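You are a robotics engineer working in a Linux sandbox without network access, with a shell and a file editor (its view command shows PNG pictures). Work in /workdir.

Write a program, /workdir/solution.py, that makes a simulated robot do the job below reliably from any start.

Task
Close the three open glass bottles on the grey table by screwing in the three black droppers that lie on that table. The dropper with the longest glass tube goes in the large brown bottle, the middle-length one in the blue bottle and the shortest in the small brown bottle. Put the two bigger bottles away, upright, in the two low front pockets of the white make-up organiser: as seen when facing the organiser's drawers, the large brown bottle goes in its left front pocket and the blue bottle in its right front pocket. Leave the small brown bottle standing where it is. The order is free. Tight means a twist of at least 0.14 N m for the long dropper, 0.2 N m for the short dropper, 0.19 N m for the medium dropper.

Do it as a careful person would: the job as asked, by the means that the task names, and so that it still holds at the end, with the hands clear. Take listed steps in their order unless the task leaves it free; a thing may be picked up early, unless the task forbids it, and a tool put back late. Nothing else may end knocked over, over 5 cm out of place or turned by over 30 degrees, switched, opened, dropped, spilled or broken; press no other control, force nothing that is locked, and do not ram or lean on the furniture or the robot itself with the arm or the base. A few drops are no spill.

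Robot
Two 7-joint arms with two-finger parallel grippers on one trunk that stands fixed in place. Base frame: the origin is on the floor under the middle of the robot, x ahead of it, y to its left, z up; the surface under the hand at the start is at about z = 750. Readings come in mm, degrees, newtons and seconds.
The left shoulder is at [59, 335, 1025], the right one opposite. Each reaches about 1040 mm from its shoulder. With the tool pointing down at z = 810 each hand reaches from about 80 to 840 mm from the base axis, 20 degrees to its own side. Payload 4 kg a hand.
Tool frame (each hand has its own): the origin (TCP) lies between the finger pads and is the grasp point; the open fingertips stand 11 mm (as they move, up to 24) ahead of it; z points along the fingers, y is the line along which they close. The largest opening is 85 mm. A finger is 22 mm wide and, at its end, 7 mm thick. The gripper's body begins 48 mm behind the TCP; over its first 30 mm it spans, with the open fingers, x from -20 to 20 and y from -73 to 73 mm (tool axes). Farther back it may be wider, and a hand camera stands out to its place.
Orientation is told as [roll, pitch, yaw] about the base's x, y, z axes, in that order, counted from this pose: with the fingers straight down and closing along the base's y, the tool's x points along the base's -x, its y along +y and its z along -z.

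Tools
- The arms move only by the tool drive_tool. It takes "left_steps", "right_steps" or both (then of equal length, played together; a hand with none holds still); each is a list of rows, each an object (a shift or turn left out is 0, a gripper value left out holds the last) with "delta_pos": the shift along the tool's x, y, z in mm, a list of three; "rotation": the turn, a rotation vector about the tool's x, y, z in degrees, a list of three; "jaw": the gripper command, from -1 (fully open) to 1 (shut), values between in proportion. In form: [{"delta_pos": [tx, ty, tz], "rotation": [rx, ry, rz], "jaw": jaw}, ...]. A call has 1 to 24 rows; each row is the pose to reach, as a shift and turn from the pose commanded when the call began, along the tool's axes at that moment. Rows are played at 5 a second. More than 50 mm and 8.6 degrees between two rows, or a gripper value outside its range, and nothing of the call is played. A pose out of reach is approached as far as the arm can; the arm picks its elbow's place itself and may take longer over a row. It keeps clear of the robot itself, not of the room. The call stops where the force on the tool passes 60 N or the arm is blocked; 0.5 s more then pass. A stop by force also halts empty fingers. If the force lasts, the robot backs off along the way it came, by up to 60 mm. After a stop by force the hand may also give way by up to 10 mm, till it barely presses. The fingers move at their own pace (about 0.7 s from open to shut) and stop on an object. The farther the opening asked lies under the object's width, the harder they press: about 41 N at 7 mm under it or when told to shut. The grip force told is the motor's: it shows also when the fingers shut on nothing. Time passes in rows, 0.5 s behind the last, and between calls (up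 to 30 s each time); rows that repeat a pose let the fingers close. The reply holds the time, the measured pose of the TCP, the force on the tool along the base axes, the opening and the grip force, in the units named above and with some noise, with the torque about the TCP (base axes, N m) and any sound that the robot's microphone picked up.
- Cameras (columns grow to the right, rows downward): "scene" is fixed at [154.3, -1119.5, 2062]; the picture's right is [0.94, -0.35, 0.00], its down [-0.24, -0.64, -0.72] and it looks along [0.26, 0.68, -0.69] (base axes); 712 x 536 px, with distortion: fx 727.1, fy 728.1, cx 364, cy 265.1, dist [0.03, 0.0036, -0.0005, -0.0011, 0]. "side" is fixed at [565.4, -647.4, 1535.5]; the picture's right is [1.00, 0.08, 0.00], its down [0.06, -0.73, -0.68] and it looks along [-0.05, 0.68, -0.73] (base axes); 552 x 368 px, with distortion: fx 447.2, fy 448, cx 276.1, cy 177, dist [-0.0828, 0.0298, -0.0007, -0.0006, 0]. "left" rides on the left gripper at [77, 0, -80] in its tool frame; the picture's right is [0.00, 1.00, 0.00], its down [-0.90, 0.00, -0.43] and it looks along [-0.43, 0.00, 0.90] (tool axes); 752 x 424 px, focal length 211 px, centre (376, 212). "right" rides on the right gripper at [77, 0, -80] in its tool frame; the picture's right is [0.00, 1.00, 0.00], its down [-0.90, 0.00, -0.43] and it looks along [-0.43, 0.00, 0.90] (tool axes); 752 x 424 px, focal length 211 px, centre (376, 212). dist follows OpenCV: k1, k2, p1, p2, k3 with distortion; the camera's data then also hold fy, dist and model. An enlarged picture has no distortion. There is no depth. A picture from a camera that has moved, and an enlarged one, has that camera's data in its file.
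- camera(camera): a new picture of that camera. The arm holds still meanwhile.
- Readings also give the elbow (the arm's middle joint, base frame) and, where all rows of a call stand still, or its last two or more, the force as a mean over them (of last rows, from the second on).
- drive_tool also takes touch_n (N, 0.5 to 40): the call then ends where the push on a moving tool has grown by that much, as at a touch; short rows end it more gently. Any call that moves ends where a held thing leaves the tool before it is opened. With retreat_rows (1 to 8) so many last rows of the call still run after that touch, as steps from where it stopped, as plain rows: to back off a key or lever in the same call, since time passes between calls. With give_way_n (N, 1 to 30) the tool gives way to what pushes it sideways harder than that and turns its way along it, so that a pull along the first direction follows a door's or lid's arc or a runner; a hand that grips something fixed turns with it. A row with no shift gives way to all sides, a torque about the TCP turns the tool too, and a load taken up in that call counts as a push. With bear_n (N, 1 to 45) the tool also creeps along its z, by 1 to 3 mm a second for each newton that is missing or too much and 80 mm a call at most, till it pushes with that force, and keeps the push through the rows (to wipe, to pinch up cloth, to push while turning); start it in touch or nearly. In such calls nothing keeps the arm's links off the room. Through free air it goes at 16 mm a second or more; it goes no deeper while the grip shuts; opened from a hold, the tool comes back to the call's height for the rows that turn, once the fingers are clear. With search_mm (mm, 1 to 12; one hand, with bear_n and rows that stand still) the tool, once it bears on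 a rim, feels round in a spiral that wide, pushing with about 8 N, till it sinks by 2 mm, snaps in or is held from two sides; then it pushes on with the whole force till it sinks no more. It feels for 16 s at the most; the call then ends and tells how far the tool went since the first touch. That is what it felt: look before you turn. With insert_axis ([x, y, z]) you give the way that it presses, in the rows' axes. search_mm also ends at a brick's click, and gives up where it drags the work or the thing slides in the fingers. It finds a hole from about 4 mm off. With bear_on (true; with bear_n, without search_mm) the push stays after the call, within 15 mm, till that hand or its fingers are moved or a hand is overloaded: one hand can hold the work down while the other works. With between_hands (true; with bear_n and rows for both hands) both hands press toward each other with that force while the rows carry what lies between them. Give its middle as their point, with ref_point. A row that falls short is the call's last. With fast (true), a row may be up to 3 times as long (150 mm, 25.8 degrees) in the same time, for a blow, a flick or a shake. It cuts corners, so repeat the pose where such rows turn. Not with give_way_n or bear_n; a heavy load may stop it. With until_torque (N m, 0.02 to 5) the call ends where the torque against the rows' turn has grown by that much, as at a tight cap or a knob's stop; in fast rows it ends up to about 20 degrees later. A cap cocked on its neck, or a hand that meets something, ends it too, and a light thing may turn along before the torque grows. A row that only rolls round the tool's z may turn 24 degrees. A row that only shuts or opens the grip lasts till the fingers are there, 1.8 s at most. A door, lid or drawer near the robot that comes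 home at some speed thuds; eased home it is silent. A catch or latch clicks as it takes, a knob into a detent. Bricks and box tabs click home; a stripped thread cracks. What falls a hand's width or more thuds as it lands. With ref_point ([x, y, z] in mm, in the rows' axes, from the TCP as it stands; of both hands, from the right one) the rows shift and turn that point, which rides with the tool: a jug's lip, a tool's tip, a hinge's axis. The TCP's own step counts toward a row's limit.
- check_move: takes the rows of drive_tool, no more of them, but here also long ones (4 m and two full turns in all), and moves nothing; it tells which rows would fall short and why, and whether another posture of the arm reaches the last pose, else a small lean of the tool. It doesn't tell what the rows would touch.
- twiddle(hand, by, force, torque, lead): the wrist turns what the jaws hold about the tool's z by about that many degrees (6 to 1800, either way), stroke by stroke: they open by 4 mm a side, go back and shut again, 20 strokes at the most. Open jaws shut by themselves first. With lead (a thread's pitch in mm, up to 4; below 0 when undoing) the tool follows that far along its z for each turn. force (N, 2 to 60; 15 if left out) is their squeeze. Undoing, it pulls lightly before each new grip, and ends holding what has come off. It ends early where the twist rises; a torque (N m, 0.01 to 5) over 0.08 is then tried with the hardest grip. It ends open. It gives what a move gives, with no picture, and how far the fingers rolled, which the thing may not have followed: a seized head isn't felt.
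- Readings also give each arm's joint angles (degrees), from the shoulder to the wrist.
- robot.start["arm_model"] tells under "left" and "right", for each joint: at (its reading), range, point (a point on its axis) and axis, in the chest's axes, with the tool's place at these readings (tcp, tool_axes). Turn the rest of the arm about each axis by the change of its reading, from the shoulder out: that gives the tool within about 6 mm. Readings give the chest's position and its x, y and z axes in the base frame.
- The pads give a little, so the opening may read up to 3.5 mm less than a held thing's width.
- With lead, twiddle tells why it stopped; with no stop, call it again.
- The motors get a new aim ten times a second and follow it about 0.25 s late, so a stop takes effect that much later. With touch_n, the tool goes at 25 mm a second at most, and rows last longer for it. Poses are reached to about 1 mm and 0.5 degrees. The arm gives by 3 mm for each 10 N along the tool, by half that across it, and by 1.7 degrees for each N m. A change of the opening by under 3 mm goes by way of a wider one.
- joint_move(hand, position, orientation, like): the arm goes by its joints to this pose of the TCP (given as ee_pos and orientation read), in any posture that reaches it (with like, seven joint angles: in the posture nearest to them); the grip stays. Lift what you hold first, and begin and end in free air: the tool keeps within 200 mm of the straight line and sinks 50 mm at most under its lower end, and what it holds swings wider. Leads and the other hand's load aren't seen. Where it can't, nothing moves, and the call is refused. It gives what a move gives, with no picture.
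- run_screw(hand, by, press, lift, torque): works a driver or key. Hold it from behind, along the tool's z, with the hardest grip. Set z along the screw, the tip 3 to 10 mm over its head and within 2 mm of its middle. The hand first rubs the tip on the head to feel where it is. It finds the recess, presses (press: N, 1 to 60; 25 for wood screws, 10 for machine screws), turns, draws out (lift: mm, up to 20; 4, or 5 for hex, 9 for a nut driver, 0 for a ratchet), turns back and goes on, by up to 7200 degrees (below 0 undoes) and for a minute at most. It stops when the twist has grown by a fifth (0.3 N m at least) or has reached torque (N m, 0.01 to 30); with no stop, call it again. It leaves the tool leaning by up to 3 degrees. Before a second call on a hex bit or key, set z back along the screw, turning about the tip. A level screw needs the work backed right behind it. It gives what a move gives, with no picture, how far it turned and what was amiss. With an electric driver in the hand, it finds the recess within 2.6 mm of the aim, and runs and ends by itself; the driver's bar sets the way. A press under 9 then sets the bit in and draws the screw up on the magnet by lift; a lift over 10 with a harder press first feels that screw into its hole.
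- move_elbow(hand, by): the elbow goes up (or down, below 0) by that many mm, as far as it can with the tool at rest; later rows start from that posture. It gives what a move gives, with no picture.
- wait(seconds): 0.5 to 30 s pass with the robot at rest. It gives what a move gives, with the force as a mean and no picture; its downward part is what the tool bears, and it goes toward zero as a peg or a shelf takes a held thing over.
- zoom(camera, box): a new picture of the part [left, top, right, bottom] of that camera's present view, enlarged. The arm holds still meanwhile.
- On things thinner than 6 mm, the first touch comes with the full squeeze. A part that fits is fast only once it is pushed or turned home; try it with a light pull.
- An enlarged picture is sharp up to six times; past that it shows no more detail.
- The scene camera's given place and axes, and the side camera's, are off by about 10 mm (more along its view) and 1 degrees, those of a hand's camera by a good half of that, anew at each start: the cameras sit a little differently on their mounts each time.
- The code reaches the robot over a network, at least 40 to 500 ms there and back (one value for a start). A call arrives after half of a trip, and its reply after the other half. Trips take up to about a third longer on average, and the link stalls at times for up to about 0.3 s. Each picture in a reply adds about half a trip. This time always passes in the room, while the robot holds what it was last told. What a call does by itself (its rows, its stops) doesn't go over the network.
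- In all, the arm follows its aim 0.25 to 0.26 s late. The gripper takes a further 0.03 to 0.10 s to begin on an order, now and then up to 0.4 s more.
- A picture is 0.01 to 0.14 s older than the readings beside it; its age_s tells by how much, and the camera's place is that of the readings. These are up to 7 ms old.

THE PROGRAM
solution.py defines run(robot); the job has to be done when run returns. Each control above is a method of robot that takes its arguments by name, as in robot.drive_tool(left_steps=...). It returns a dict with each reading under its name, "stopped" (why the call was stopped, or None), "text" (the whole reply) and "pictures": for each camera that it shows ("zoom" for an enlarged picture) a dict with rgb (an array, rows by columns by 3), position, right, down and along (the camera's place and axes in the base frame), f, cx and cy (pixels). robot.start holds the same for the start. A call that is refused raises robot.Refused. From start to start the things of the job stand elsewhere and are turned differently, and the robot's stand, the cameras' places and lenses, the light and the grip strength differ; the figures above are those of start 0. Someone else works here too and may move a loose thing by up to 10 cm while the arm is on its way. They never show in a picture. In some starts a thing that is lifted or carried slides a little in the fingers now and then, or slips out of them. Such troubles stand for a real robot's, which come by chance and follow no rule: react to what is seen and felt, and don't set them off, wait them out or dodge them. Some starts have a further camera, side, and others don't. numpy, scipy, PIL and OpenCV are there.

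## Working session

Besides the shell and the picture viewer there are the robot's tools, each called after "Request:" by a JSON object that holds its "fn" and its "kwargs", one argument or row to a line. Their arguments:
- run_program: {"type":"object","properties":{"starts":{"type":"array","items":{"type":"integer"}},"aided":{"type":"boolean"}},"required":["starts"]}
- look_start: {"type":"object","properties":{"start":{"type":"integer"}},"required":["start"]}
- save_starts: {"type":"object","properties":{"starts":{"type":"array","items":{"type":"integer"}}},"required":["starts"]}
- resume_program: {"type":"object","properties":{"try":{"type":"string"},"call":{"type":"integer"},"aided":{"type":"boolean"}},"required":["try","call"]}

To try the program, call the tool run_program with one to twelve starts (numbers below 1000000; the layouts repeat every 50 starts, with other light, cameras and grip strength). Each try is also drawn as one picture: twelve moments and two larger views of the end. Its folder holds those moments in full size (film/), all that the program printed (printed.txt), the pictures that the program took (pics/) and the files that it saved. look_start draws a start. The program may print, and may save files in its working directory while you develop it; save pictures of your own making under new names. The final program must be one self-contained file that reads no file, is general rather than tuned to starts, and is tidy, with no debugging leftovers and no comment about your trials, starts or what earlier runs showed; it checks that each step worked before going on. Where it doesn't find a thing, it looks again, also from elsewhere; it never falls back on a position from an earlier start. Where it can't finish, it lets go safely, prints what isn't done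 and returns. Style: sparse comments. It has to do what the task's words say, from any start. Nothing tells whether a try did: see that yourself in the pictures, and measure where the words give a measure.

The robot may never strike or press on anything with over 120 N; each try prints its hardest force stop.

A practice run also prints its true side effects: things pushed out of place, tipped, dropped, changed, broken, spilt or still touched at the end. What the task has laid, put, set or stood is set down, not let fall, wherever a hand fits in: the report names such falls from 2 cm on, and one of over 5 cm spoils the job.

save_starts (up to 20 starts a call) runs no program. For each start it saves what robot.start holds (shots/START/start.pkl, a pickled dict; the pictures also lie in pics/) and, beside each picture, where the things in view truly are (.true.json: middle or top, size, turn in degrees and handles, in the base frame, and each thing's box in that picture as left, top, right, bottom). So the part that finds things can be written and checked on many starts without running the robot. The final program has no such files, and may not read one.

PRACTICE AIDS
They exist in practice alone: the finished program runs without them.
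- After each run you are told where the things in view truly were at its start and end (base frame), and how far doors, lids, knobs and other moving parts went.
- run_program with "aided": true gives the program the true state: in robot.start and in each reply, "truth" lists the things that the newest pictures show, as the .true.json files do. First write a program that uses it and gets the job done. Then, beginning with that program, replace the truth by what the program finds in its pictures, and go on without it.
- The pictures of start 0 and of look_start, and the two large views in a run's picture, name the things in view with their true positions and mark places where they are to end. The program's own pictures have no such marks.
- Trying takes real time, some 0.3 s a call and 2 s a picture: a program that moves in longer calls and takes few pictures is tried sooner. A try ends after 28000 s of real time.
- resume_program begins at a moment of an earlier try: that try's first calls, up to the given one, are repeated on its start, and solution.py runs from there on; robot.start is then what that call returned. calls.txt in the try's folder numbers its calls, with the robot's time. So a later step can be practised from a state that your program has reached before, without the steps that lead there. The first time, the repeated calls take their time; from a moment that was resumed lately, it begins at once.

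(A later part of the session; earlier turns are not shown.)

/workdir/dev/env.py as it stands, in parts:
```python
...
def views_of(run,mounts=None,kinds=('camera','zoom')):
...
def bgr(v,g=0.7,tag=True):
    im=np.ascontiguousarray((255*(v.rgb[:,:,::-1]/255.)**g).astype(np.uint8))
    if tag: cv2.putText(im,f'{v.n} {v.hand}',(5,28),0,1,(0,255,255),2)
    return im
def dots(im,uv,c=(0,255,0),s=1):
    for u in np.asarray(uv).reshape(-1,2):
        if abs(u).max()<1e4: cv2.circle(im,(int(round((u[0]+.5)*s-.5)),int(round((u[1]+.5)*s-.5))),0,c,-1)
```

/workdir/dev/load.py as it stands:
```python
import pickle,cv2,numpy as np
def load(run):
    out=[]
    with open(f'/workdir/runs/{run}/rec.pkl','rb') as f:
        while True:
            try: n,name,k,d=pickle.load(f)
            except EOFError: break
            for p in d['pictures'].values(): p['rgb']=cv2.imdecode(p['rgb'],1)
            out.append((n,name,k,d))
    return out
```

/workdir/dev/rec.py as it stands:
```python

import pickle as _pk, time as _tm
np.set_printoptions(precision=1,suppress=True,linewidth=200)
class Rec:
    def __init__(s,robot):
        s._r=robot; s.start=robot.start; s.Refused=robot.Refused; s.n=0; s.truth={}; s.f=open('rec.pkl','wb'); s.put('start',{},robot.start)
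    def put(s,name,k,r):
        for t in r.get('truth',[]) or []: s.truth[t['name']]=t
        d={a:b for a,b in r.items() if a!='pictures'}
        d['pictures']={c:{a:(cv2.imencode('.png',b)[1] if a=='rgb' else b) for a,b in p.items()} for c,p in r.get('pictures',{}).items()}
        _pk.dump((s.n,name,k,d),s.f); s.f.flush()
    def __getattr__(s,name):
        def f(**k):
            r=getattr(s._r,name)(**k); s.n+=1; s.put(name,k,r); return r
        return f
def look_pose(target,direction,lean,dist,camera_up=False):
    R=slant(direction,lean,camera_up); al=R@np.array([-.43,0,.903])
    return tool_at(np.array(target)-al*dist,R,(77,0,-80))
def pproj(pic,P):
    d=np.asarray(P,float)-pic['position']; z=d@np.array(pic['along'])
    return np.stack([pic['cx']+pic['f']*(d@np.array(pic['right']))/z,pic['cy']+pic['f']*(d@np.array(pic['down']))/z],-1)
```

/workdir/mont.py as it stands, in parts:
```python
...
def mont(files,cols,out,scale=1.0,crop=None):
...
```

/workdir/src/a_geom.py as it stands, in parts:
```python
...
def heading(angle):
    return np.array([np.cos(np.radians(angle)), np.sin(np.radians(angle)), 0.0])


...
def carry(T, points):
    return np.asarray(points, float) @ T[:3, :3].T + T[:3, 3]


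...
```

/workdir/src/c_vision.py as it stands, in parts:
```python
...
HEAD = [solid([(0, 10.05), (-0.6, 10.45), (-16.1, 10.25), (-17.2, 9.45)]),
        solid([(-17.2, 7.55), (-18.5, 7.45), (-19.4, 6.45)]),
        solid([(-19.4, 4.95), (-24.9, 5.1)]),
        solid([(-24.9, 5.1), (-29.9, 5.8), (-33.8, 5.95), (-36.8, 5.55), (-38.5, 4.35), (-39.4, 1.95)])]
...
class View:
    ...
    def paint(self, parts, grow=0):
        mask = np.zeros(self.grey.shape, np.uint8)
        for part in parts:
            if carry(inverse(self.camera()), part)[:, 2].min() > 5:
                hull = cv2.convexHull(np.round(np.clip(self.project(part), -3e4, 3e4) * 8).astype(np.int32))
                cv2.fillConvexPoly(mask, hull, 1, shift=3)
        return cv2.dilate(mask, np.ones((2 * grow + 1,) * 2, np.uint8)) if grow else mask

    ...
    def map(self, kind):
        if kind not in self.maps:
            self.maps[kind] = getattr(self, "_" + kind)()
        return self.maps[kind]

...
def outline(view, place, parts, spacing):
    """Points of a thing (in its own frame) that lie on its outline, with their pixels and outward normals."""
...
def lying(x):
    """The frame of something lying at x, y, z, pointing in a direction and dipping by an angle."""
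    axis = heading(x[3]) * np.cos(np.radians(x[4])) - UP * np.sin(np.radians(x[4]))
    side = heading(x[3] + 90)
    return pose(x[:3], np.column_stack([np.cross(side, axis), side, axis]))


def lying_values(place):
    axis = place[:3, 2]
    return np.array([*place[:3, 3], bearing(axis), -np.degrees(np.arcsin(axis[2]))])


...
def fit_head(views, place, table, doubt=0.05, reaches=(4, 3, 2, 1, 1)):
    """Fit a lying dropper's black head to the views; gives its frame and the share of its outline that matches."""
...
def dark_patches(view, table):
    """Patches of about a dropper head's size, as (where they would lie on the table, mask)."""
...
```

```bash
cd /workdir; cat > dev/t17.py <<'E'
exec(open('/workdir/dev/env.py').read())
V,M,T=views_of('018_start1'); ims=[]
for v in V:
    if v.n in(18,59,63,68,69,73,74,80):
        im=bgr(v); im[v.map('robot')>0,0]=120
        for middle,patch in dark_patches(v,750.):
            best=(0,None)
            for direction in range(0, 360, 15):
                place = lying([*(middle + 15.5 * heading(direction)), direction, 0])
                model = v.paint([carry(place, p) for p in HEAD]) > 0
                best = max(best, ((model & patch).sum() / (model | patch).sum(), place), key=lambda b: b[0])
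            p,mt=fit_head([v],best[1],750.,3.); print(v.n,best[0],mt,lying_values(p)); dots(im,outline(v,p,HEAD,2)[1])
        ims.append(im)
mont(ims,4,'v/a.png',0.5)
E
python3 dev/t17.py
```

```text
18 0.3112378396511238 0.20512820512820515 [537.07 153.77 760.09 -34.29   1.02]
18 0.7510266527095579 0.42857142857142855 [519.57 102.59 754.28 -10.09   0.39]
59 0.44509665805744697 0.1956521739130435 [596.23 -41.88 759.09 -56.62   0.51]
68 0.6510929918463308 0.19354838709677422 [576.31 -20.6  766.13 149.89   1.51]
73 0.6508062234794908 0.5 [585.99 -15.74 760.05  74.77   0.61]
74 0.4353638688677052 0.3125 [ 512.38 -223.8   747.24   97.42    1.98]
```

View /workdir/v/a.png

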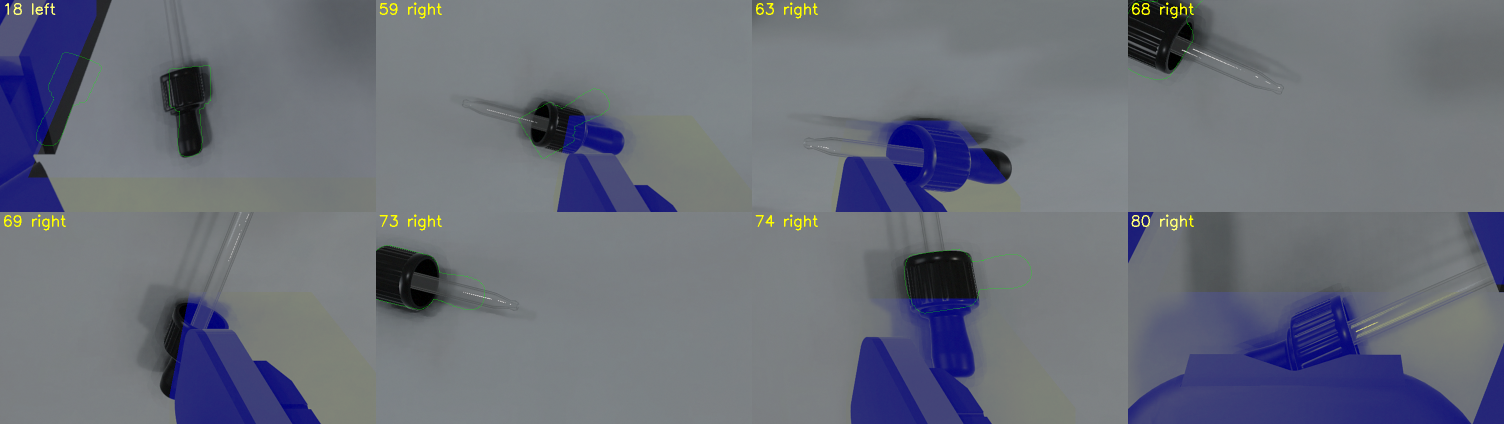

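```bash
cd /workdir; ls; ls src dev; wc -l src/*.py; cat build.sh; cat src/a_geom.py
```

```text
build.sh
dev
dump.py
mont.py
pics
runs
shots
solution.py
src
start0
v
dev:
aid.py
base0.py
env.py
handview.py
layouts.py
load.py
ortho.py
rec.py
show.py
t1.py
t10.py
t11.py
t12.py
t13.py
t14.py
t15.py
t16.py
t17.py
t2.py
t3.py
t4.py
t5.py
t6.py
t7.py
t8.py
t9.py
trace.py
x_1.py
x_2.py
x_3.py
x_4.py
x_5.py
x_6.py
x_7.py
x_8.py
x_calib.py
x_s.py

src:
a_geom.py
b_world.py
c_vision.py
d_find.py
d_look.py
e_plan.py
  192 src/a_geom.py
  298 src/b_world.py
  323 src/c_vision.py
   93 src/d_find.py
  186 src/d_look.py
   89 src/e_plan.py
 1181 total
#!/bin/bash
cd /workdir; cat src/[a-z]_*.py dev/rec.py "$@" > solution.py
"""Close three dropper bottles and put the two bigger ones away in the organiser."""
import itertools

import cv2
import numpy as np
from scipy import ndimage
from scipy.optimize import least_squares
from scipy.spatial.transform import Rotation

HANDS = ("left", "right")
OTHER = {"left": "right", "right": "left"}
SIDE = {"left": 1.0, "right": -1.0}
UP = np.array([0.0, 0.0, 1.0])
TOOL_DOWN = np.diag([-1.0, 1.0, -1.0])


class Trouble(Exception):
    """A step did not work; the message says what was seen or felt."""


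class NoWay(Trouble):
    """A move could not be planned."""


# ---------------------------------------------------------------- geometry

def norm(v):
    return float(np.linalg.norm(v))


def unit(v):
    return np.asarray(v, float) / norm(v)


def wrap(angle):
    return (angle + 180.0) % 360.0 - 180.0


def heading(angle):
    return np.array([np.cos(np.radians(angle)), np.sin(np.radians(angle)), 0.0])


def bearing(v):
    return float(np.degrees(np.arctan2(v[1], v[0])))


def turn(vector):
    """Rotation matrix of a rotation vector in degrees."""
    return cv2.Rodrigues(np.radians(np.asarray(vector, float)))[0]


def turn_of(matrix):
    return Rotation.from_matrix(matrix).as_rotvec(degrees=True)


def pose(position=(0, 0, 0), axes=np.eye(3)):
    T = np.eye(4)
    T[:3, :3] = axes
    T[:3, 3] = position
    return T


def inverse(T):
    return pose(-T[:3, :3].T @ T[:3, 3], T[:3, :3].T)


def carry(T, points):
    return np.asarray(points, float) @ T[:3, :3].T + T[:3, 3]


def shifted(T, shift):
    return pose(T[:3, 3] + shift, T[:3, :3])


def swung(T, centre, vector):
    R = turn(vector)
    return pose(centre + R @ (T[:3, 3] - centre), R @ T[:3, :3])


def frame_along(origin, axis):
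    """A frame whose z is the axis."""
    z = unit(axis)
    x = unit(np.cross(np.eye(3)[np.argmin(np.abs(z))], z))
    return pose(origin, np.column_stack([x, np.cross(z, x), z]))


def slant(direction, lean, camera_up=False):
    """Tool axes: fingers lean from straight down toward a direction and close level."""
    R = turn([0, 0, direction]) @ turn([0, -lean, 0]) @ TOOL_DOWN
    return R @ turn([0, 0, 180]) if camera_up else R


def tool_at(point, axes, local):
    """The tool pose that puts a point given in tool axes on a point of the room."""
    return pose(np.asarray(point, float) - axes @ np.asarray(local, float), axes)


def between(A, B, step=40.0, angle=7.0):
    shift, spin = B[:3, 3] - A[:3, 3], turn_of(B[:3, :3] @ A[:3, :3].T)
    n = int(max(norm(shift) / step, norm(spin) / angle)) + 1
    return [pose(A[:3, 3] + shift * k / n, turn(spin * k / n) @ A[:3, :3]) for k in range(1, n + 1)]


# ---------------------------------------------------------------- the robot's own shape

def finger_reach(opening):
    """How far the fingertips stand ahead of the TCP."""
    return np.sqrt(57.15 ** 2 - (opening / 2 - 5.2) ** 2) - 32.3


def hand_balls(opening):
    """The hand as balls (x, y, z, radius) in tool axes; the first 16 are the fingertips."""
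    tip, half = finger_reach(opening), opening / 2
    balls = [(x, s * (half + 6), tip - back, 6.5) for s in (-1, 1) for x in (-5, 5) for back in (6, 15, 24, 33)]
    near = np.array([half + 22, tip - 50])
    far = np.array([53 + 0.13 * opening, -64 - 0.24 * opening])
    for s in (-1, 1):
        for x in (-8, 8):
            balls.append((x, s * (half + 9), tip - 45, 9))
            balls += [(x, s * y, z, 11) for y, z in np.linspace(near, far, 4)]
            balls.append((x, s * 42, -82, 11))
    balls += [(0, y, z, 18) for y in (-22, 0, 22) for z in (-68, -92)]
    balls += [(26 * np.cos(a), 26 * np.sin(a), -114, 13) for a in np.arange(8) * np.pi / 4]
    balls += [(0, 0, z, 39) for z in (-140, -165, -190, -215)]
    balls += [(-45, y, z, 13) for y in (-5, 5) for z in (-95, -112)]
    balls += [(82, 0, -98, 19), (50, 0, -118, 7), (63, 0, -111, 7)]
    balls += [(x, y, -154, 15) for x in (45, 66) for y in (-36, -12, 12, 36)]
    return np.array(balls, float)


def moved_balls(T, balls):
    return np.column_stack([carry(T, balls[:, :3]), balls[:, 3]])


def ball_gap(a, b):
    if not len(a) or not len(b):
        return np.inf
    square = (a[:, :3] ** 2).sum(1)[:, None] + (b[:, :3] ** 2).sum(1) - 2 * a[:, :3] @ b[:, :3].T
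    return float((np.sqrt(np.maximum(square, 0)) - a[:, 3:] - b[:, 3]).min())


class Arm:
    """Kinematics of one arm, from the model that the robot gives."""

    def __init__(self, start, hand):
        model = start["arm_model"][hand]
        chest = pose(start["chest position"], np.array(start["chest axes"]).T)
        self.hand = hand
        self.zero = np.array(model["at"], float)
        self.low, self.high = np.array(model["range"], float).T
        self.points = carry(chest, model["point"])
        self.axes = np.array([unit(chest[:3, :3] @ a) for a in model["axis"]])
        self.tool = chest @ pose(model["tcp"], Rotation.from_matrix(np.array(model["tool_axes"]).T).as_matrix())
        self.skew = np.array([np.cross(np.eye(3), a) for a in self.axes])
        self.skew2 = self.skew @ self.skew

    def chain(self, q):
        a = np.radians(q - self.zero)[:, None, None]
        steps = np.eye(3) + np.sin(a) * self.skew + (1 - np.cos(a)) * self.skew2
        R, t = np.eye(3), np.zeros(3)
        points, axes = np.empty((7, 3)), np.empty((7, 3))
        for k in range(7):
            points[k], axes[k] = R @ self.points[k] + t, R @ self.axes[k]
            R = R @ steps[k]
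            t = points[k] - R @ self.points[k]
        return pose(R @ self.tool[:3, 3] + t, R @ self.tool[:3, :3]), points, axes

    def solve(self, goal, q, rounds=30):
        """The joint angles nearest to q that reach the goal, or None."""
        q = np.array(q, float)
        for _ in range(rounds):
            T, points, axes = self.chain(q)
            spin = cv2.Rodrigues(goal[:3, :3] @ T[:3, :3].T)[0].ravel()
            error = np.concatenate([(goal[:3, 3] - T[:3, 3]) / 300, spin])
            if norm(error) < 2e-3:
                return q
            r = (T[:3, 3] - points) / 300
            J = np.vstack([(axes[:, [1, 2, 0]] * r[:, [2, 0, 1]] - axes[:, [2, 0, 1]] * r[:, [1, 2, 0]]).T, axes.T])
            step = np.degrees(J.T @ np.linalg.solve(J @ J.T + 1e-3 * np.eye(6), error))
            q += step * min(1.0, 30 / np.abs(step).max())
        return None

    def slack(self, q):
        """Degrees to the nearest joint limit."""
        return float(np.minimum(q - self.low, self.high - q).min())

    def balls(self, q):
        T, points, _ = self.chain(q)
        upper = np.linspace(points[1], points[3], 8)[2:]
        lower = np.linspace(points[3], points[5], 7)[1:]
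        wrist = carry(T, [(0, 0, -245), (0, 0, -280)])
        return np.column_stack([np.vstack([upper, lower, wrist]), [54] * 6 + [50] * 6 + [42, 48]])
```

```bash
cd /workdir; cat src/b_world.py
```

```text
# ---------------------------------------------------------------- the things of the job

class Thing:
    """Something loose; place is its frame in the room, or None while it is held or not found."""
    place = None

    def balls(self):
        return moved_balls(self.place, self.shape())


class Dropper(Thing):
    """A dropper; its frame has z along the glass tube from the middle of the collar's rim."""

    def __init__(self, name, tube):
        self.name, self.tube = name, tube

    def shape(self):
        balls = [(0, 0, -9, 12), (0, 0, -25, 7), (0, 0, -36, 7)]
        return np.array(balls + [(0, 0, z, 4) for z in np.linspace(4, self.tube - 3, 10)], float)


class Bottle(Thing):
    """A glass bottle; its frame has z up its axis from the middle of its foot."""

    def __init__(self, name, colour, radius, shoulder, height, dropper, tight, pocket):
        self.name, self.colour, self.dropper, self.tight, self.pocket = name, colour, dropper, tight, pocket
        self.radius, self.shoulder, self.height = radius, shoulder, height
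        self.capped = self.closed = self.stowed = False

    def shape(self):
        r = self.radius
        balls = [(0, 0, z, r + 1) for z in np.linspace(r, self.shoulder, 8)] + [(0, 0, self.height - 9, 11.5)]
        balls += [(0.7 * r * x, 0.7 * r * y, 0.4 * r, 0.4 * r) for x, y in ((1, 0), (-1, 0), (0, 1), (0, -1))]
        if self.capped:
            balls += [(0, 0, self.height + z, r) for z, r in ((0, 11.5), (13, 7), (23, 7))]
        return np.array(balls, float)


def the_bottles():
    return [Bottle("large brown bottle", "brown", 21.0, 82.0, 111.0, Dropper("long dropper", 89.6), 0.14, 1),
            Bottle("blue bottle", "blue", 16.2, 52.0, 79.0, Dropper("medium dropper", 57.6), 0.19, -1),
            Bottle("small brown bottle", "brown", 12.3, 36.0, 58.0, Dropper("short dropper", 36.6), 0.20, 0)]


# Boxes (low and high corner) in the organiser's frame: x into it, y to its left, z up,
# from the middle of the foot of its front.
ORGANISER_BOXES = np.array(
    [((0, -81, 0), (185, 81, 124)), ((-24, -14, 22), (0, 16, 122)), ((25, -60, 0), (80, 60, 178)),
     ((85, -85, 0), (185, 85, 260)), ((0, -192, 0), (9, 192, 76)), ((83, -192, 0), (185, 192, 112)),
     ((0, -192, 0), (185, 192, 5)), ((185, -2000, 0), (400, 2000, 2000))]
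    + [((x, y, 0), (x + 28, y + 7, top)) for y in (-192, 185) for x, top in ((0, 92), (28, 106), (56, 118))], float)
POCKET = np.array([45.0, 134.0, 7.0])
# What is kept clear of until the table has been seen, in the base's axes from the table's height.
UNSEEN_BOXES = np.array([((0, -2000, 0), (2000, 2000, 140)), ((720, -2000, 0), (2000, 2000, 270))], float)


class Room:
    """What is known of the table and of what stands on it."""

    def __init__(self, table):
        self.table = table
        self.organiser = None
        self.things = []

    def gap(self, balls, apart=(), table=True):
        """The least distance from the balls to the room, leaving out the things named apart."""
        gap = (balls[:, 2] - balls[:, 3]).min() - self.table if table else np.inf
        frame, boxes = self.organiser, ORGANISER_BOXES
        if frame is None:
            frame, boxes = pose(self.table * UP), UNSEEN_BOXES
        p = carry(inverse(frame), balls[:, :3])[:, None]
        out = np.maximum(np.maximum(boxes[:, 0] - p, p - boxes[:, 1]), 0)
        gap = min(gap, (np.sqrt((out ** 2).sum(2)) - balls[:, 3:]).min())
        others = [t.balls() for t in self.things if t.place is not None and t not in apart]
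        return min(gap, ball_gap(balls, np.vstack(others))) if others else gap


# ---------------------------------------------------------------- moving

REST = np.array([400.0, 340.0, 1020.0])


class Mover:
    """Plans and makes the moves of both arms."""

    def __init__(self, robot):
        self.robot = robot
        self.state = robot.start
        self.arms = {h: Arm(robot.start, h) for h in HANDS}
        self.room = Room(750.0)
        self.aim = {h: self.tool(h) for h in HANDS}
        self.held = {h: None for h in HANDS}
        self.grip = {h: None for h in HANDS}
        self.random = np.random.default_rng(0)

    def call(self, name, **arguments):
        reply = getattr(self.robot, name)(**arguments)
        self.state = {**self.state, **reply}
        return reply

    def tool(self, hand):
        angles = Rotation.from_euler("xyz", self.state[hand + "_orientation"], degrees=True)
        return pose(self.state[hand + "_ee_pos"], angles.as_matrix() @ TOOL_DOWN)

    def joints(self, hand):
        return np.array(self.state[hand + "_joint angles"], float)

    def opening(self, hand):
        return float(np.clip(self.state[hand + "_width"], 0, 85))

    def take(self, hand, thing):
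        """From now on the thing rides with the hand; grip is its frame in the tool."""
        self.held[hand], self.grip[hand], thing.place = thing, inverse(self.tool(hand)) @ thing.place, None

    def body(self, hand, q=None, opening=None):
        """The arm, its hand and what that holds, as balls."""
        q = self.joints(hand) if q is None else q
        own = hand_balls(self.opening(hand) if opening is None else opening)
        if self.held[hand] is not None:
            own = np.vstack([own, moved_balls(self.grip[hand], self.held[hand].shape())])
        return np.vstack([moved_balls(self.arms[hand].chain(q)[0], own), self.arms[hand].balls(q)])

    def postures(self, hand, goal):
        """Joint angles that reach the goal, with the elbow up and out, the easiest first."""
        arm, s = self.arms[hand], SIDE[hand]
        wrist = carry(goal, (0, 0, -310)) - arm.points[1]
        if norm(wrist) > 728:
            return []
        found = []
        for twist, roll, bend in itertools.product((-45, -5, -85), (30, -120), (70, -70)):
            seed = np.array([-s * bearing(wrist) + twist * 0.7, 35, twist, 90, roll, bend, 0.0])
            axes = arm.chain(seed)[0][:3, :3].T @ goal[:3, :3]
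            seed[6] = s * bearing([axes[0, 0] + axes[1, 1], axes[1, 0] - axes[0, 1]])
            q = arm.solve(goal, seed)
            if q is not None and arm.slack(wrap(q)) > 5 and all(np.abs(wrap(q - f)).max() > 12 for f in found):
                found.append(wrap(q))
        return sorted(found, key=lambda q: self.strain(hand, q))

    def strain(self, hand, q):
        arm = self.arms[hand]
        return (abs(q[2] + 40) / 40 + 3 * max(0.0, 1 - arm.slack(q) / 35) + 2 * max(0.0, 1 - abs(q[5]) / 25)
                + (0.5 if q[5] < 0 else 0.0) + max(0.0, q[1] - 70) / 20)

    def follow(self, hand, q, path):
        """The postures along a path of the tool, or None where the arm can't follow it."""
        arm, postures = self.arms[hand], []
        for T in path:
            nearest = arm.solve(T, q, rounds=8)
            if nearest is None or arm.slack(nearest) < 6 or nearest[3] < 14 or np.abs(nearest - q).max() > 35:
                return None
            q = nearest
            postures.append(q)
        return postures

    def plan(self, hand, path, other=None):
        """The best posture from which the arm follows the path, clear of the room and of the balls other."""
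        best = None
        for q in self.postures(hand, path[0])[:4]:
            postures = self.follow(hand, q, path)
            if postures is None:
                continue
            links = np.vstack([self.arms[hand].balls(p) for p in postures[::2] + postures[-1:]])
            if self.room.gap(links) < 15 or (other is not None and ball_gap(links, other) < 25):
                continue
            strain = max(self.strain(hand, p) for p in postures)
            if best is None or strain < best[0]:
                best = (strain, postures)
        return best

    def route(self, hand, goal, apart=()):
        """Joint-space corners of a free way to a posture."""
        arm, start = self.arms[hand], self.joints(hand)
        other = self.body(OTHER[hand])

        def room_for(q):
            balls = self.body(hand, q)
            own = balls[:-14]
            return min(self.room.gap(balls, apart), ball_gap(balls, other) - 10,
                       (own[:, 0] - own[:, 3]).min() - 190, ball_gap(own, balls[-14:-9]) - 10)

        ends = [(arm.chain(q)[0][:3, 3], q, min(room_for(q) - 3, 30)) for q in (start, goal)]

        def free(a, b):
            count = int(np.abs(b - a).max() / 3) + 2
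            for k in self.random.permutation(count):
                q = a + (b - a) * k / (count - 1)
                need = min([30] + [gap + 0.3 * np.abs(q - end).max() for _, end, gap in ends])
                if room_for(q) < need:
                    return False
            return True

        if free(start, goal):
            return [goal]

        def raised(q, rise):
            T = arm.chain(q)[0]
            postures = self.follow(hand, q, between(T, shifted(T, (-0.4 * rise, SIDE[hand] * 0.3 * rise, rise))))
            return q if postures is None else postures[-1]

        for rise in (60, 140, 220):
            a, b = raised(start, rise), raised(goal, rise)
            for corners in ([b], [a], [a, b]):
                way = [start] + corners + [goal]
                if all(free(*leg) for leg in zip(way, way[1:])):
                    return way[1:]
        a, b = raised(start, 80), raised(goal, 80)
        a, b = a if free(start, a) else start, b if free(b, goal) else goal
        for attempt in range(300):
            via = a + (b - a) * self.random.uniform(0.2, 0.8) + self.random.normal(0, 10 + attempt / 8, 7)
            if arm.slack(via) > 8 and free(a, via) and free(via, b):
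                return [q for q in (a, via, b) if q is not start and q is not goal] + [goal]
        raise NoWay(f"no free way for the {hand} arm")

    def travel(self, hand, goal, apart=()):
        """Go by the joints to a posture."""
        arm = self.arms[hand]
        for corner in self.route(hand, goal, apart):
            begin = self.joints(hand)
            for count in range(1, 8):
                legs = [begin + (corner - begin) * k / count for k in range(count + 1)]
                if all(self.nearly_straight(arm, a, b) for a, b in zip(legs, legs[1:])):
                    break
            for q in legs[1:]:
                T = arm.chain(q)[0]
                angles = Rotation.from_matrix(T[:3, :3] @ TOOL_DOWN).as_euler("xyz", degrees=True)
                try:
                    self.call("joint_move", hand=hand, position=T[:3, 3].tolist(), orientation=angles.tolist(),
                              like=q.tolist())
                except self.robot.Refused as refusal:
                    raise NoWay(f"the {hand} arm refused a move: {refusal}")
                self.aim[hand] = T
                if self.state["stopped"]:
                    self.aim[hand] = self.tool(hand)
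                    raise Trouble(f"the {hand} arm was stopped: {self.state['stopped']}")

    def reach(self, hand, goal):
        """Go to a pose in free air; False where there is no room or no way."""
        other = self.body(OTHER[hand])
        plan = self.plan(hand, [goal], other)
        if plan is None:
            return False
        balls = self.body(hand, plan[1][0])
        if min(self.room.gap(balls), ball_gap(balls, other)) < 20:
            return False
        try:
            self.travel(hand, plan[1][0])
        except NoWay:
            return False
        return True

    def resting(self, hand):
        return norm(self.tool(hand)[:3, 3] - REST * (1, SIDE[hand], 1)) < 15

    def rest(self, hand):
        """Take a hand out of the way, to its own side."""
        return self.resting(hand) or self.reach(hand, pose(REST * (1, SIDE[hand], 1), slant(SIDE[hand] * 50, 0)))

    @staticmethod
    def nearly_straight(arm, a, b):
        way = np.array([arm.chain(q)[0][:3, 3] for q in np.linspace(a, b, 9)])
        off = np.linalg.norm(way - np.linspace(way[0], way[-1], 9), axis=1).max()
        return off < 120 and way[:, 2].min() > min(way[0, 2], way[-1, 2]) - 30

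    def drive(self, hand, poses, openings=None, **options):
        """Play one row for each pose; gives why it stopped, if it did."""
        for first in range(0, len(poses), 24):
            rows = []
            for k, T in enumerate(poses[first:first + 24], first):
                step = inverse(self.aim[hand]) @ T
                rows.append({"delta_pos": step[:3, 3].tolist(), "rotation": turn_of(step[:3, :3]).tolist()})
                if openings is not None:
                    width = openings[k] if isinstance(openings, list) else openings
                    rows[-1]["jaw"] = float(np.clip(1 - width / 42.5, -1, 1))
            self.call("drive_tool", **{hand + "_steps": rows}, **options)
            self.aim[hand] = T
            if self.state["stopped"] or "bear_n" in options or "give_way_n" in options:
                self.aim[hand] = self.tool(hand)
            if self.state["stopped"]:
                break
        return self.state["stopped"]

    def glide(self, hand, goal, step=40.0, angle=7.0, **options):
        return self.drive(hand, between(self.aim[hand], goal, step, angle), **options)

    def jaws(self, hand, opening):
        self.drive(hand, [self.aim[hand]], opening)
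        return self.opening(hand)

    def settle(self, hand, goal, within=0.6):
        """Take out what the arm is off from a pose close by."""
        for _ in range(5):
            now = self.tool(hand)
            off, spin = goal[:3, 3] - now[:3, 3], turn_of(goal[:3, :3] @ now[:3, :3].T)
            if norm(off * (1, 1, 0.6)) < within and norm(spin) < within:
                break
            self.glide(hand, pose(self.aim[hand][:3, 3] + 0.7 * off, turn(0.7 * spin) @ self.aim[hand][:3, :3]))
```

```bash
cd /workdir; cat src/c_vision.py
```

```text
# ---------------------------------------------------------------- pictures and outlines

def solid(profile):
    """Points on a convex body of revolution round z, from (z, radius) pairs."""
    a = np.arange(40) * np.pi / 20
    return np.vstack([np.column_stack([r * np.cos(a), r * np.sin(a), np.full(40, float(z))]) for z, r in profile])


def box_corners(low, high):
    return np.array(list(itertools.product(*zip(low, high))), float)


HEAD = [solid([(0, 10.05), (-0.6, 10.45), (-16.1, 10.25), (-17.2, 9.45)]),
        solid([(-17.2, 7.55), (-18.5, 7.45), (-19.4, 6.45)]),
        solid([(-19.4, 4.95), (-24.9, 5.1)]),
        solid([(-24.9, 5.1), (-29.9, 5.8), (-33.8, 5.95), (-36.8, 5.55), (-38.5, 4.35), (-39.4, 1.95)])]
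CAMERA = pose((77, 0, -80), np.array([(0, 1, 0), (-0.903, 0, -0.43), (-0.43, 0, 0.903)]).T)
COLLAR_RADIUS = 10.5
TUBE_RADIUS = 3.0


class View:
    """A picture with its camera; mount is the camera's correction, shared by all views of that camera."""

    def __init__(self, picture, mount, hand, tool, opening, others):
        self.rgb = np.asarray(picture["rgb"], np.float32)
        self.grey = self.rgb.mean(2)
        axes = np.column_stack([picture[k] for k in ("right", "down", "along")])
        self.given = pose(carry(tool, CAMERA[:3, 3]), Rotation.from_matrix(axes).as_matrix())
        self.f, self.centre = float(picture["f"]), np.array([picture["cx"], picture["cy"]], float) - 0.5
        self.mount, self.hand, self.tool, self.opening, self.others = mount, hand, tool, opening, others
        self.maps = {}

    def camera(self, mount=None):
        mount = self.mount if mount is None else mount
        return self.given @ pose(mount[:3], turn(mount[3:6]))

    def project(self, points, mount=None):
        p = carry(inverse(self.camera(mount)), points)
        return self.centre + self.f * p[..., :2] / np.maximum(p[..., 2:], 1.0)

    def rays(self, pixels):
        xy = (np.asarray(pixels, float) - self.centre) / self.f
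        return np.concatenate([xy, np.ones_like(xy[..., :1])], -1) @ self.camera()[:3, :3].T

    def on_level(self, pixels, z):
        eye, rays = self.camera()[:3, 3], self.rays(pixels)
        return eye + rays * (z - eye[2]) / np.minimum(rays[..., 2:], -1e-3)

    def scale(self, point):
        """Pixels to a millimetre at a point."""
        return self.f / max(carry(inverse(self.camera()), point)[2], 1.0)

    def inside(self, pixels, border=2):
        size = np.array(self.grey.shape[::-1])
        return ((pixels >= border) & (pixels <= size - 1 - border)).all(-1)

    def paint(self, parts, grow=0):
        mask = np.zeros(self.grey.shape, np.uint8)
        for part in parts:
            if carry(inverse(self.camera()), part)[:, 2].min() > 5:
                hull = cv2.convexHull(np.round(np.clip(self.project(part), -3e4, 3e4) * 8).astype(np.int32))
                cv2.fillConvexPoly(mask, hull, 1, shift=3)
        return cv2.dilate(mask, np.ones((2 * grow + 1,) * 2, np.uint8)) if grow else mask

    def paint_balls(self, balls):
        ring = solid([(0, 1)])[::3] @ self.camera()[:3, :3].T
        return self.paint([ball[:3] + ball[3] * ring for ball in balls])

    def map(self, kind):
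        if kind not in self.maps:
            self.maps[kind] = getattr(self, "_" + kind)()
        return self.maps[kind]

    def _robot(self):
        """Where the robot itself may stand in the picture."""
        tip, half = finger_reach(self.opening), self.opening / 2
        parts = [box_corners((-20, -42, -75), (20, 42, -47))]
        for s in (-1, 1):
            parts += [box_corners((-12, s * (half - 1), tip - 40), (12, s * (half + 15), tip + 1)),
                      np.vstack([box_corners((-19, s * (half - 1), tip - 55), (19, s * (half + 33), tip - 40)),
                                 box_corners((-19, s * 8, -78), (19, s * 76, -68))])]
        return self.paint([carry(self.tool, p) for p in parts], grow=int(self.f / 40)) | self.paint_balls(self.others)

    def _dark(self):
        """0 on the table, 1 on what is black."""
        size = int(np.clip(self.f / 3, 30, 400))
        small = cv2.resize(self.grey, None, fx=16 / size, fy=16 / size, interpolation=cv2.INTER_AREA)
        ground = cv2.morphologyEx(small, cv2.MORPH_CLOSE, np.ones((13, 13), np.uint8))
        ground = cv2.resize(cv2.blur(ground, (3, 3)), self.grey.shape[::-1])
        share = self.grey / np.maximum(ground, 20)
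        return np.clip(-np.log(share + 0.12) / 1.5, 0, 1)

    def _light(self):
        return np.log(self.grey + 12)

    def tint(self, weights):
        tint = np.log(self.rgb + 12) @ np.array(weights, np.float32)
        return np.clip((tint - np.median(tint) - 0.06) / 0.5, 0, 1)

    def _brown(self):
        return self.tint((1, 0, -1))

    def _blue(self):
        return self.tint((-0.5, -0.5, 1))


def on_table(point):
    return 200 < point[0] < 1100 and abs(point[1]) < 650


def sample(image, pixels):
    pixels = np.asarray(pixels, np.float32)
    return ndimage.map_coordinates(image, [pixels[..., 1], pixels[..., 0]], order=1, mode="nearest")


def outline(view, place, parts, spacing):
    """Points of a thing (in its own frame) that lie on its outline, with their pixels and outward normals."""
    hulls = []
    for part in parts:
        uv = view.project(carry(place, part))
        order = cv2.convexHull(uv.astype(np.float32), returnPoints=False).ravel()
        edge = np.roll(uv[order], -1, 0) - uv[order]
        length = np.linalg.norm(edge, axis=1) + 1e-9
        hulls.append((uv[order], part[order], edge, length, edge[:, ::-1] * (1, -1) / length[:, None]))
    found = []
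    for k, (uv, points, edge, length, normal) in enumerate(hulls):
        ends = np.cumsum(length)
        along = np.arange(spacing / 2, ends[-1], spacing)
        i = np.searchsorted(ends, along)
        part = 1 - ((ends[i] - along) / length[i])[:, None]
        at = uv[i] + part * edge[i]
        keep = np.ones(len(i), bool)
        for j, (corners, _, _, _, sides) in enumerate(hulls):
            if j != k:
                keep &= (((at + spacing / 2 * normal[i])[:, None] - corners) * sides).sum(2).max(1) > spacing / 4
        found.append((points[i] + part * (np.roll(points, -1, 0)[i] - points[i]), at, normal[i], keep))
    points, at, normal, keep = (np.concatenate(column) for column in zip(*found))
    return points[keep], at[keep], normal[keep]


def find_edges(view, image, at, normal, reach, least, hidden=None):
    """Along each normal, the nearest strong fall of the image: its offset, and whether there is one."""
    steps = np.arange(-reach - 1, reach + 1.01, 0.5)
    line = sample(image, at[:, None] + steps[:, None] * normal[:, None])
    fall = -ndimage.gaussian_filter1d(line, 1.6, axis=1, order=1, mode="nearest") * 2
    k = 1 + (fall * (1 - 0.4 * (steps / (reach + 1)) ** 2))[:, 1:-1].argmax(1)
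    a, b, c = (fall[np.arange(len(k)), k + d] for d in (-1, 0, 1))
    offset = steps[k] + 0.25 * np.clip((a - c) / np.minimum(a - 2 * b + c, -1e-9), -2, 2)
    seen = view.inside(at, 3) & (sample(view.map("robot"), at) == 0)
    if hidden is not None:
        seen &= sample(hidden, at) == 0
    return offset, seen & (b > least) & (b >= a) & (b >= c), seen


class Trace:
    """The edges found along the outline of a thing in one view."""

    def __init__(self, view, place, parts, kind, reach, hidden=None, least=0.06):
        scale = view.scale(place[:3, 3])
        points, at, normal = outline(view, place, parts, max(1.5, scale))
        offset, good, seen = find_edges(view, view.map(kind), at, normal, max(1.5, reach * scale), least, hidden)
        self.view, self.points, self.normal = view, points[good], normal[good]
        self.edges = (at + offset[:, None] * normal)[good]
        self.scale, self.spread = scale, 0.25 + 0.06 * scale
        self.seen = seen.mean() if len(seen) else 0.0
        self.match = (good & (np.abs(offset) < 0.7 + 0.3 * scale)).sum() / max(seen.sum(), 1)

    def misfit(self, place, mount=None, swell=0.0):
        apart = self.view.project(carry(place, self.points), mount) - self.edges
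        return ((apart * self.normal).sum(1) + swell) / self.spread


def robust_fit(misfit, x, prior, softness=1.0):
    """Least squares that gives little weight to stray edges; prior holds the rows that always count."""
    x = np.array(x, float)
    for _ in range(4):
        r, p = misfit(x), prior(x)
        weight = np.concatenate([1 / np.sqrt(1 + (r / softness) ** 2), np.ones(len(p))])
        both = np.concatenate([r, p])
        J = np.column_stack([(np.concatenate([misfit(x + d), prior(x + d)]) - both) / 1e-2 for d in np.eye(len(x)) * 1e-2])
        x -= np.linalg.lstsq(J * weight[:, None], both * weight, rcond=None)[0]
    return x


# ---------------------------------------------------------------- droppers

def lying(x):
    """The frame of something lying at x, y, z, pointing in a direction and dipping by an angle."""
    axis = heading(x[3]) * np.cos(np.radians(x[4])) - UP * np.sin(np.radians(x[4]))
    side = heading(x[3] + 90)
    return pose(x[:3], np.column_stack([np.cross(side, axis), side, axis]))


def lying_values(place):
    axis = place[:3, 2]
    return np.array([*place[:3, 3], bearing(axis), -np.degrees(np.arcsin(axis[2]))])


def resting(x, table, doubt=0.05):
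    """How far a dropper's values are from lying on the table."""
    return np.array([(x[2] - table - COLLAR_RADIUS) / doubt, (x[4] - 1.0) / 1.0])


def fit_head(views, place, table, doubt=0.05, reaches=(4, 3, 2, 1, 1)):
    """Fit a lying dropper's black head to the views; gives its frame and the share of its outline that matches."""
    x = lying_values(place)
    for reach in reaches:
        traces = [Trace(v, lying(x), HEAD, "dark", reach) for v in views]
        start = x.copy()
        x = robust_fit(lambda y: np.concatenate([t.misfit(lying(y)) for t in traces]), x,
                       lambda y: np.concatenate([resting(y, table, doubt), (y - start) / 20]), reach)
    traces = [Trace(v, lying(x), HEAD, "dark", 1) for v in views]
    return lying(x), min(t.match * min(1.0, t.seen / 0.75) for t in traces)


def dark_patches(view, table):
    """Patches of about a dropper head's size, as (where they would lie on the table, mask)."""
    mask = cv2.morphologyEx((view.map("dark") > 0.6).astype(np.uint8), cv2.MORPH_CLOSE, np.ones((3, 3), np.uint8))
    thin = max(3, int(view.f / 100))
    mask = cv2.morphologyEx(mask * (view.map("robot") == 0), cv2.MORPH_OPEN, np.ones((thin, thin), np.uint8))
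    count, labels, stats, middles = cv2.connectedComponentsWithStats(mask)
    for k in range(1, count):
        middle = view.on_level(middles[k], table + COLLAR_RADIUS)
        scale = view.scale(middle)
        if on_table(middle) and scale > 0.35 and 200 < stats[k, 4] / scale ** 2 < 1600 and max(stats[k, 2:4]) < 90 * scale:
            yield middle, labels == k


def find_heads(view, table, doubt=0.05):
    """The frames of the dropper heads that lie on the table in an enlarged view."""
    heads = []
    for middle, patch in dark_patches(view, table):
        best = (0.5, None)
        for direction in range(0, 360, 15):
            place = lying([*(middle + 15.5 * heading(direction)), direction, 0])
            model = view.paint([carry(place, p) for p in HEAD]) > 0
            best = max(best, ((model & patch).sum() / (model | patch).sum(), place), key=lambda b: b[0])
        if best[1] is not None:
            place, match = fit_head([view], best[1], table, doubt)
            if match > 0.55:
                heads.append(place)
    return heads


def calibrate(views, sightings, table):
    """Fit the mounts of the hand cameras and the table's height to the heads seen from many sides.

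    sightings holds, for each head, its frame in each view that shows it. Gives the table's height,
    the frames of the heads and, for each view, the share of the outline that matches.
    """
    mounts = {v.hand: v.mount for v in views}
    hands = list(mounts)
    first = 6 * len(hands) + 2
    x = np.concatenate([mounts[h] for h in hands] + [[table, 0.0]]
                       + [lying_values(next(iter(s.values()))) for s in sightings])
    pairs = [(k, v) for k, s in enumerate(sightings) for v in s]

    def head(y, k):
        return y[first + 5 * k:first + 5 * k + 5]

    def misfit(y):
        places = [lying(head(y, k)) for k in range(len(sightings))]
        return np.concatenate([t.misfit(places[k], y[6 * hands.index(v.hand):][:6], y[first - 1])
                               for (k, v), t in zip(pairs, traces)])

    def prior(y):
        rows = [y[6 * i:6 * i + 6] / (3, 3, 3, 0.4, 0.4, 0.4) for i in range(len(hands))]
        rows += [[(y[first - 2] - table) / 3, y[first - 1] / 0.2]]
        return np.concatenate(rows + [resting(head(y, k), y[first - 2]) for k in range(len(sightings))])

    traces = [Trace(v, sightings[k][v], HEAD, "dark", 1) for k, v in pairs]
    for softness in (100, 10, 3, 1, 1):
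        x = robust_fit(misfit, x, prior, softness)
        for i, h in enumerate(hands):
            mounts[h][:] = x[6 * i:6 * i + 6]
        if softness < 10:
            traces = [Trace(v, lying(head(x, k)), HEAD, "dark", 1.5) for k, v in pairs]
    return x[first - 2], [lying(head(x, k)) for k in range(len(sightings))], {t.view: t.match for t in traces}


ACROSS = np.arange(-7, 7.01, 0.125)


def tube_marks(view, place, along, shifts, tilt, backdrop=None):
    """How strongly fine lines show on a glass tube, and beside it, at each distance along it.

    The tube is tried at each sideways shift, tilted about the first of the distances. Gives the marks
    (distance, shift) and the sideways direction.
    """
    light = view.map("light") - (0 if backdrop is None else backdrop.map("light"))
    axis = carry(place, along[:, None] * UP)
    side = unit(np.cross(place[:3, 2], axis.mean(0) - view.camera()[:3, 3]))
    offsets = np.arange(shifts[0] + ACROSS[0], shifts[-1] + ACROSS[-1] + 0.01, 0.125)
    pixels = view.project(axis[:, None] + (offsets + tilt * (along - along[0])[:, None])[..., None] * side)
    strip = ndimage.uniform_filter1d(sample(light, pixels), 7, axis=0)
    marks = np.minimum(np.abs(strip - ndimage.gaussian_filter1d(strip, 4, axis=1)), 0.05) * view.inside(pixels)
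    return np.lib.stride_tricks.sliding_window_view(marks, len(ACROSS), axis=1), side


def glassiness(marks):
    """Lines at both walls of the tube and none just outside them."""
    def band(low, high):
        return marks[..., (ACROSS >= low) & (ACROSS <= high)].mean(-1)
    walls = np.minimum(band(-3.1, -2.1), band(2.1, 3.1))
    return (walls + band(-3.1, 3.1)) / 2 - (band(-5.5, -3.9) + band(3.9, 5.5)) / 2


def tube_end(shown, along):
    """Where the tube's marks end; they surely show along its first stretch."""
    return along[np.cumsum(shown - 0.35 * np.median(shown[:40])).argmax()]


def tube_length(views, place):
    """The length of a lying dropper's tube."""
    along, shown = np.arange(5, 112, 0.5), 0.0
    for view in views:
        tried = [glassiness(tube_marks(view, place, along, (-0.75, 0.75), tilt)[0]) for tilt in np.arange(-0.1, 0.101, 0.005)]
        tried = np.concatenate(tried, axis=1)
        shown = shown + tried[:, np.cumsum(tried - 0.001, axis=0)[50:].max(0).argmax()]
    return tube_end(shown, along) + 4
```

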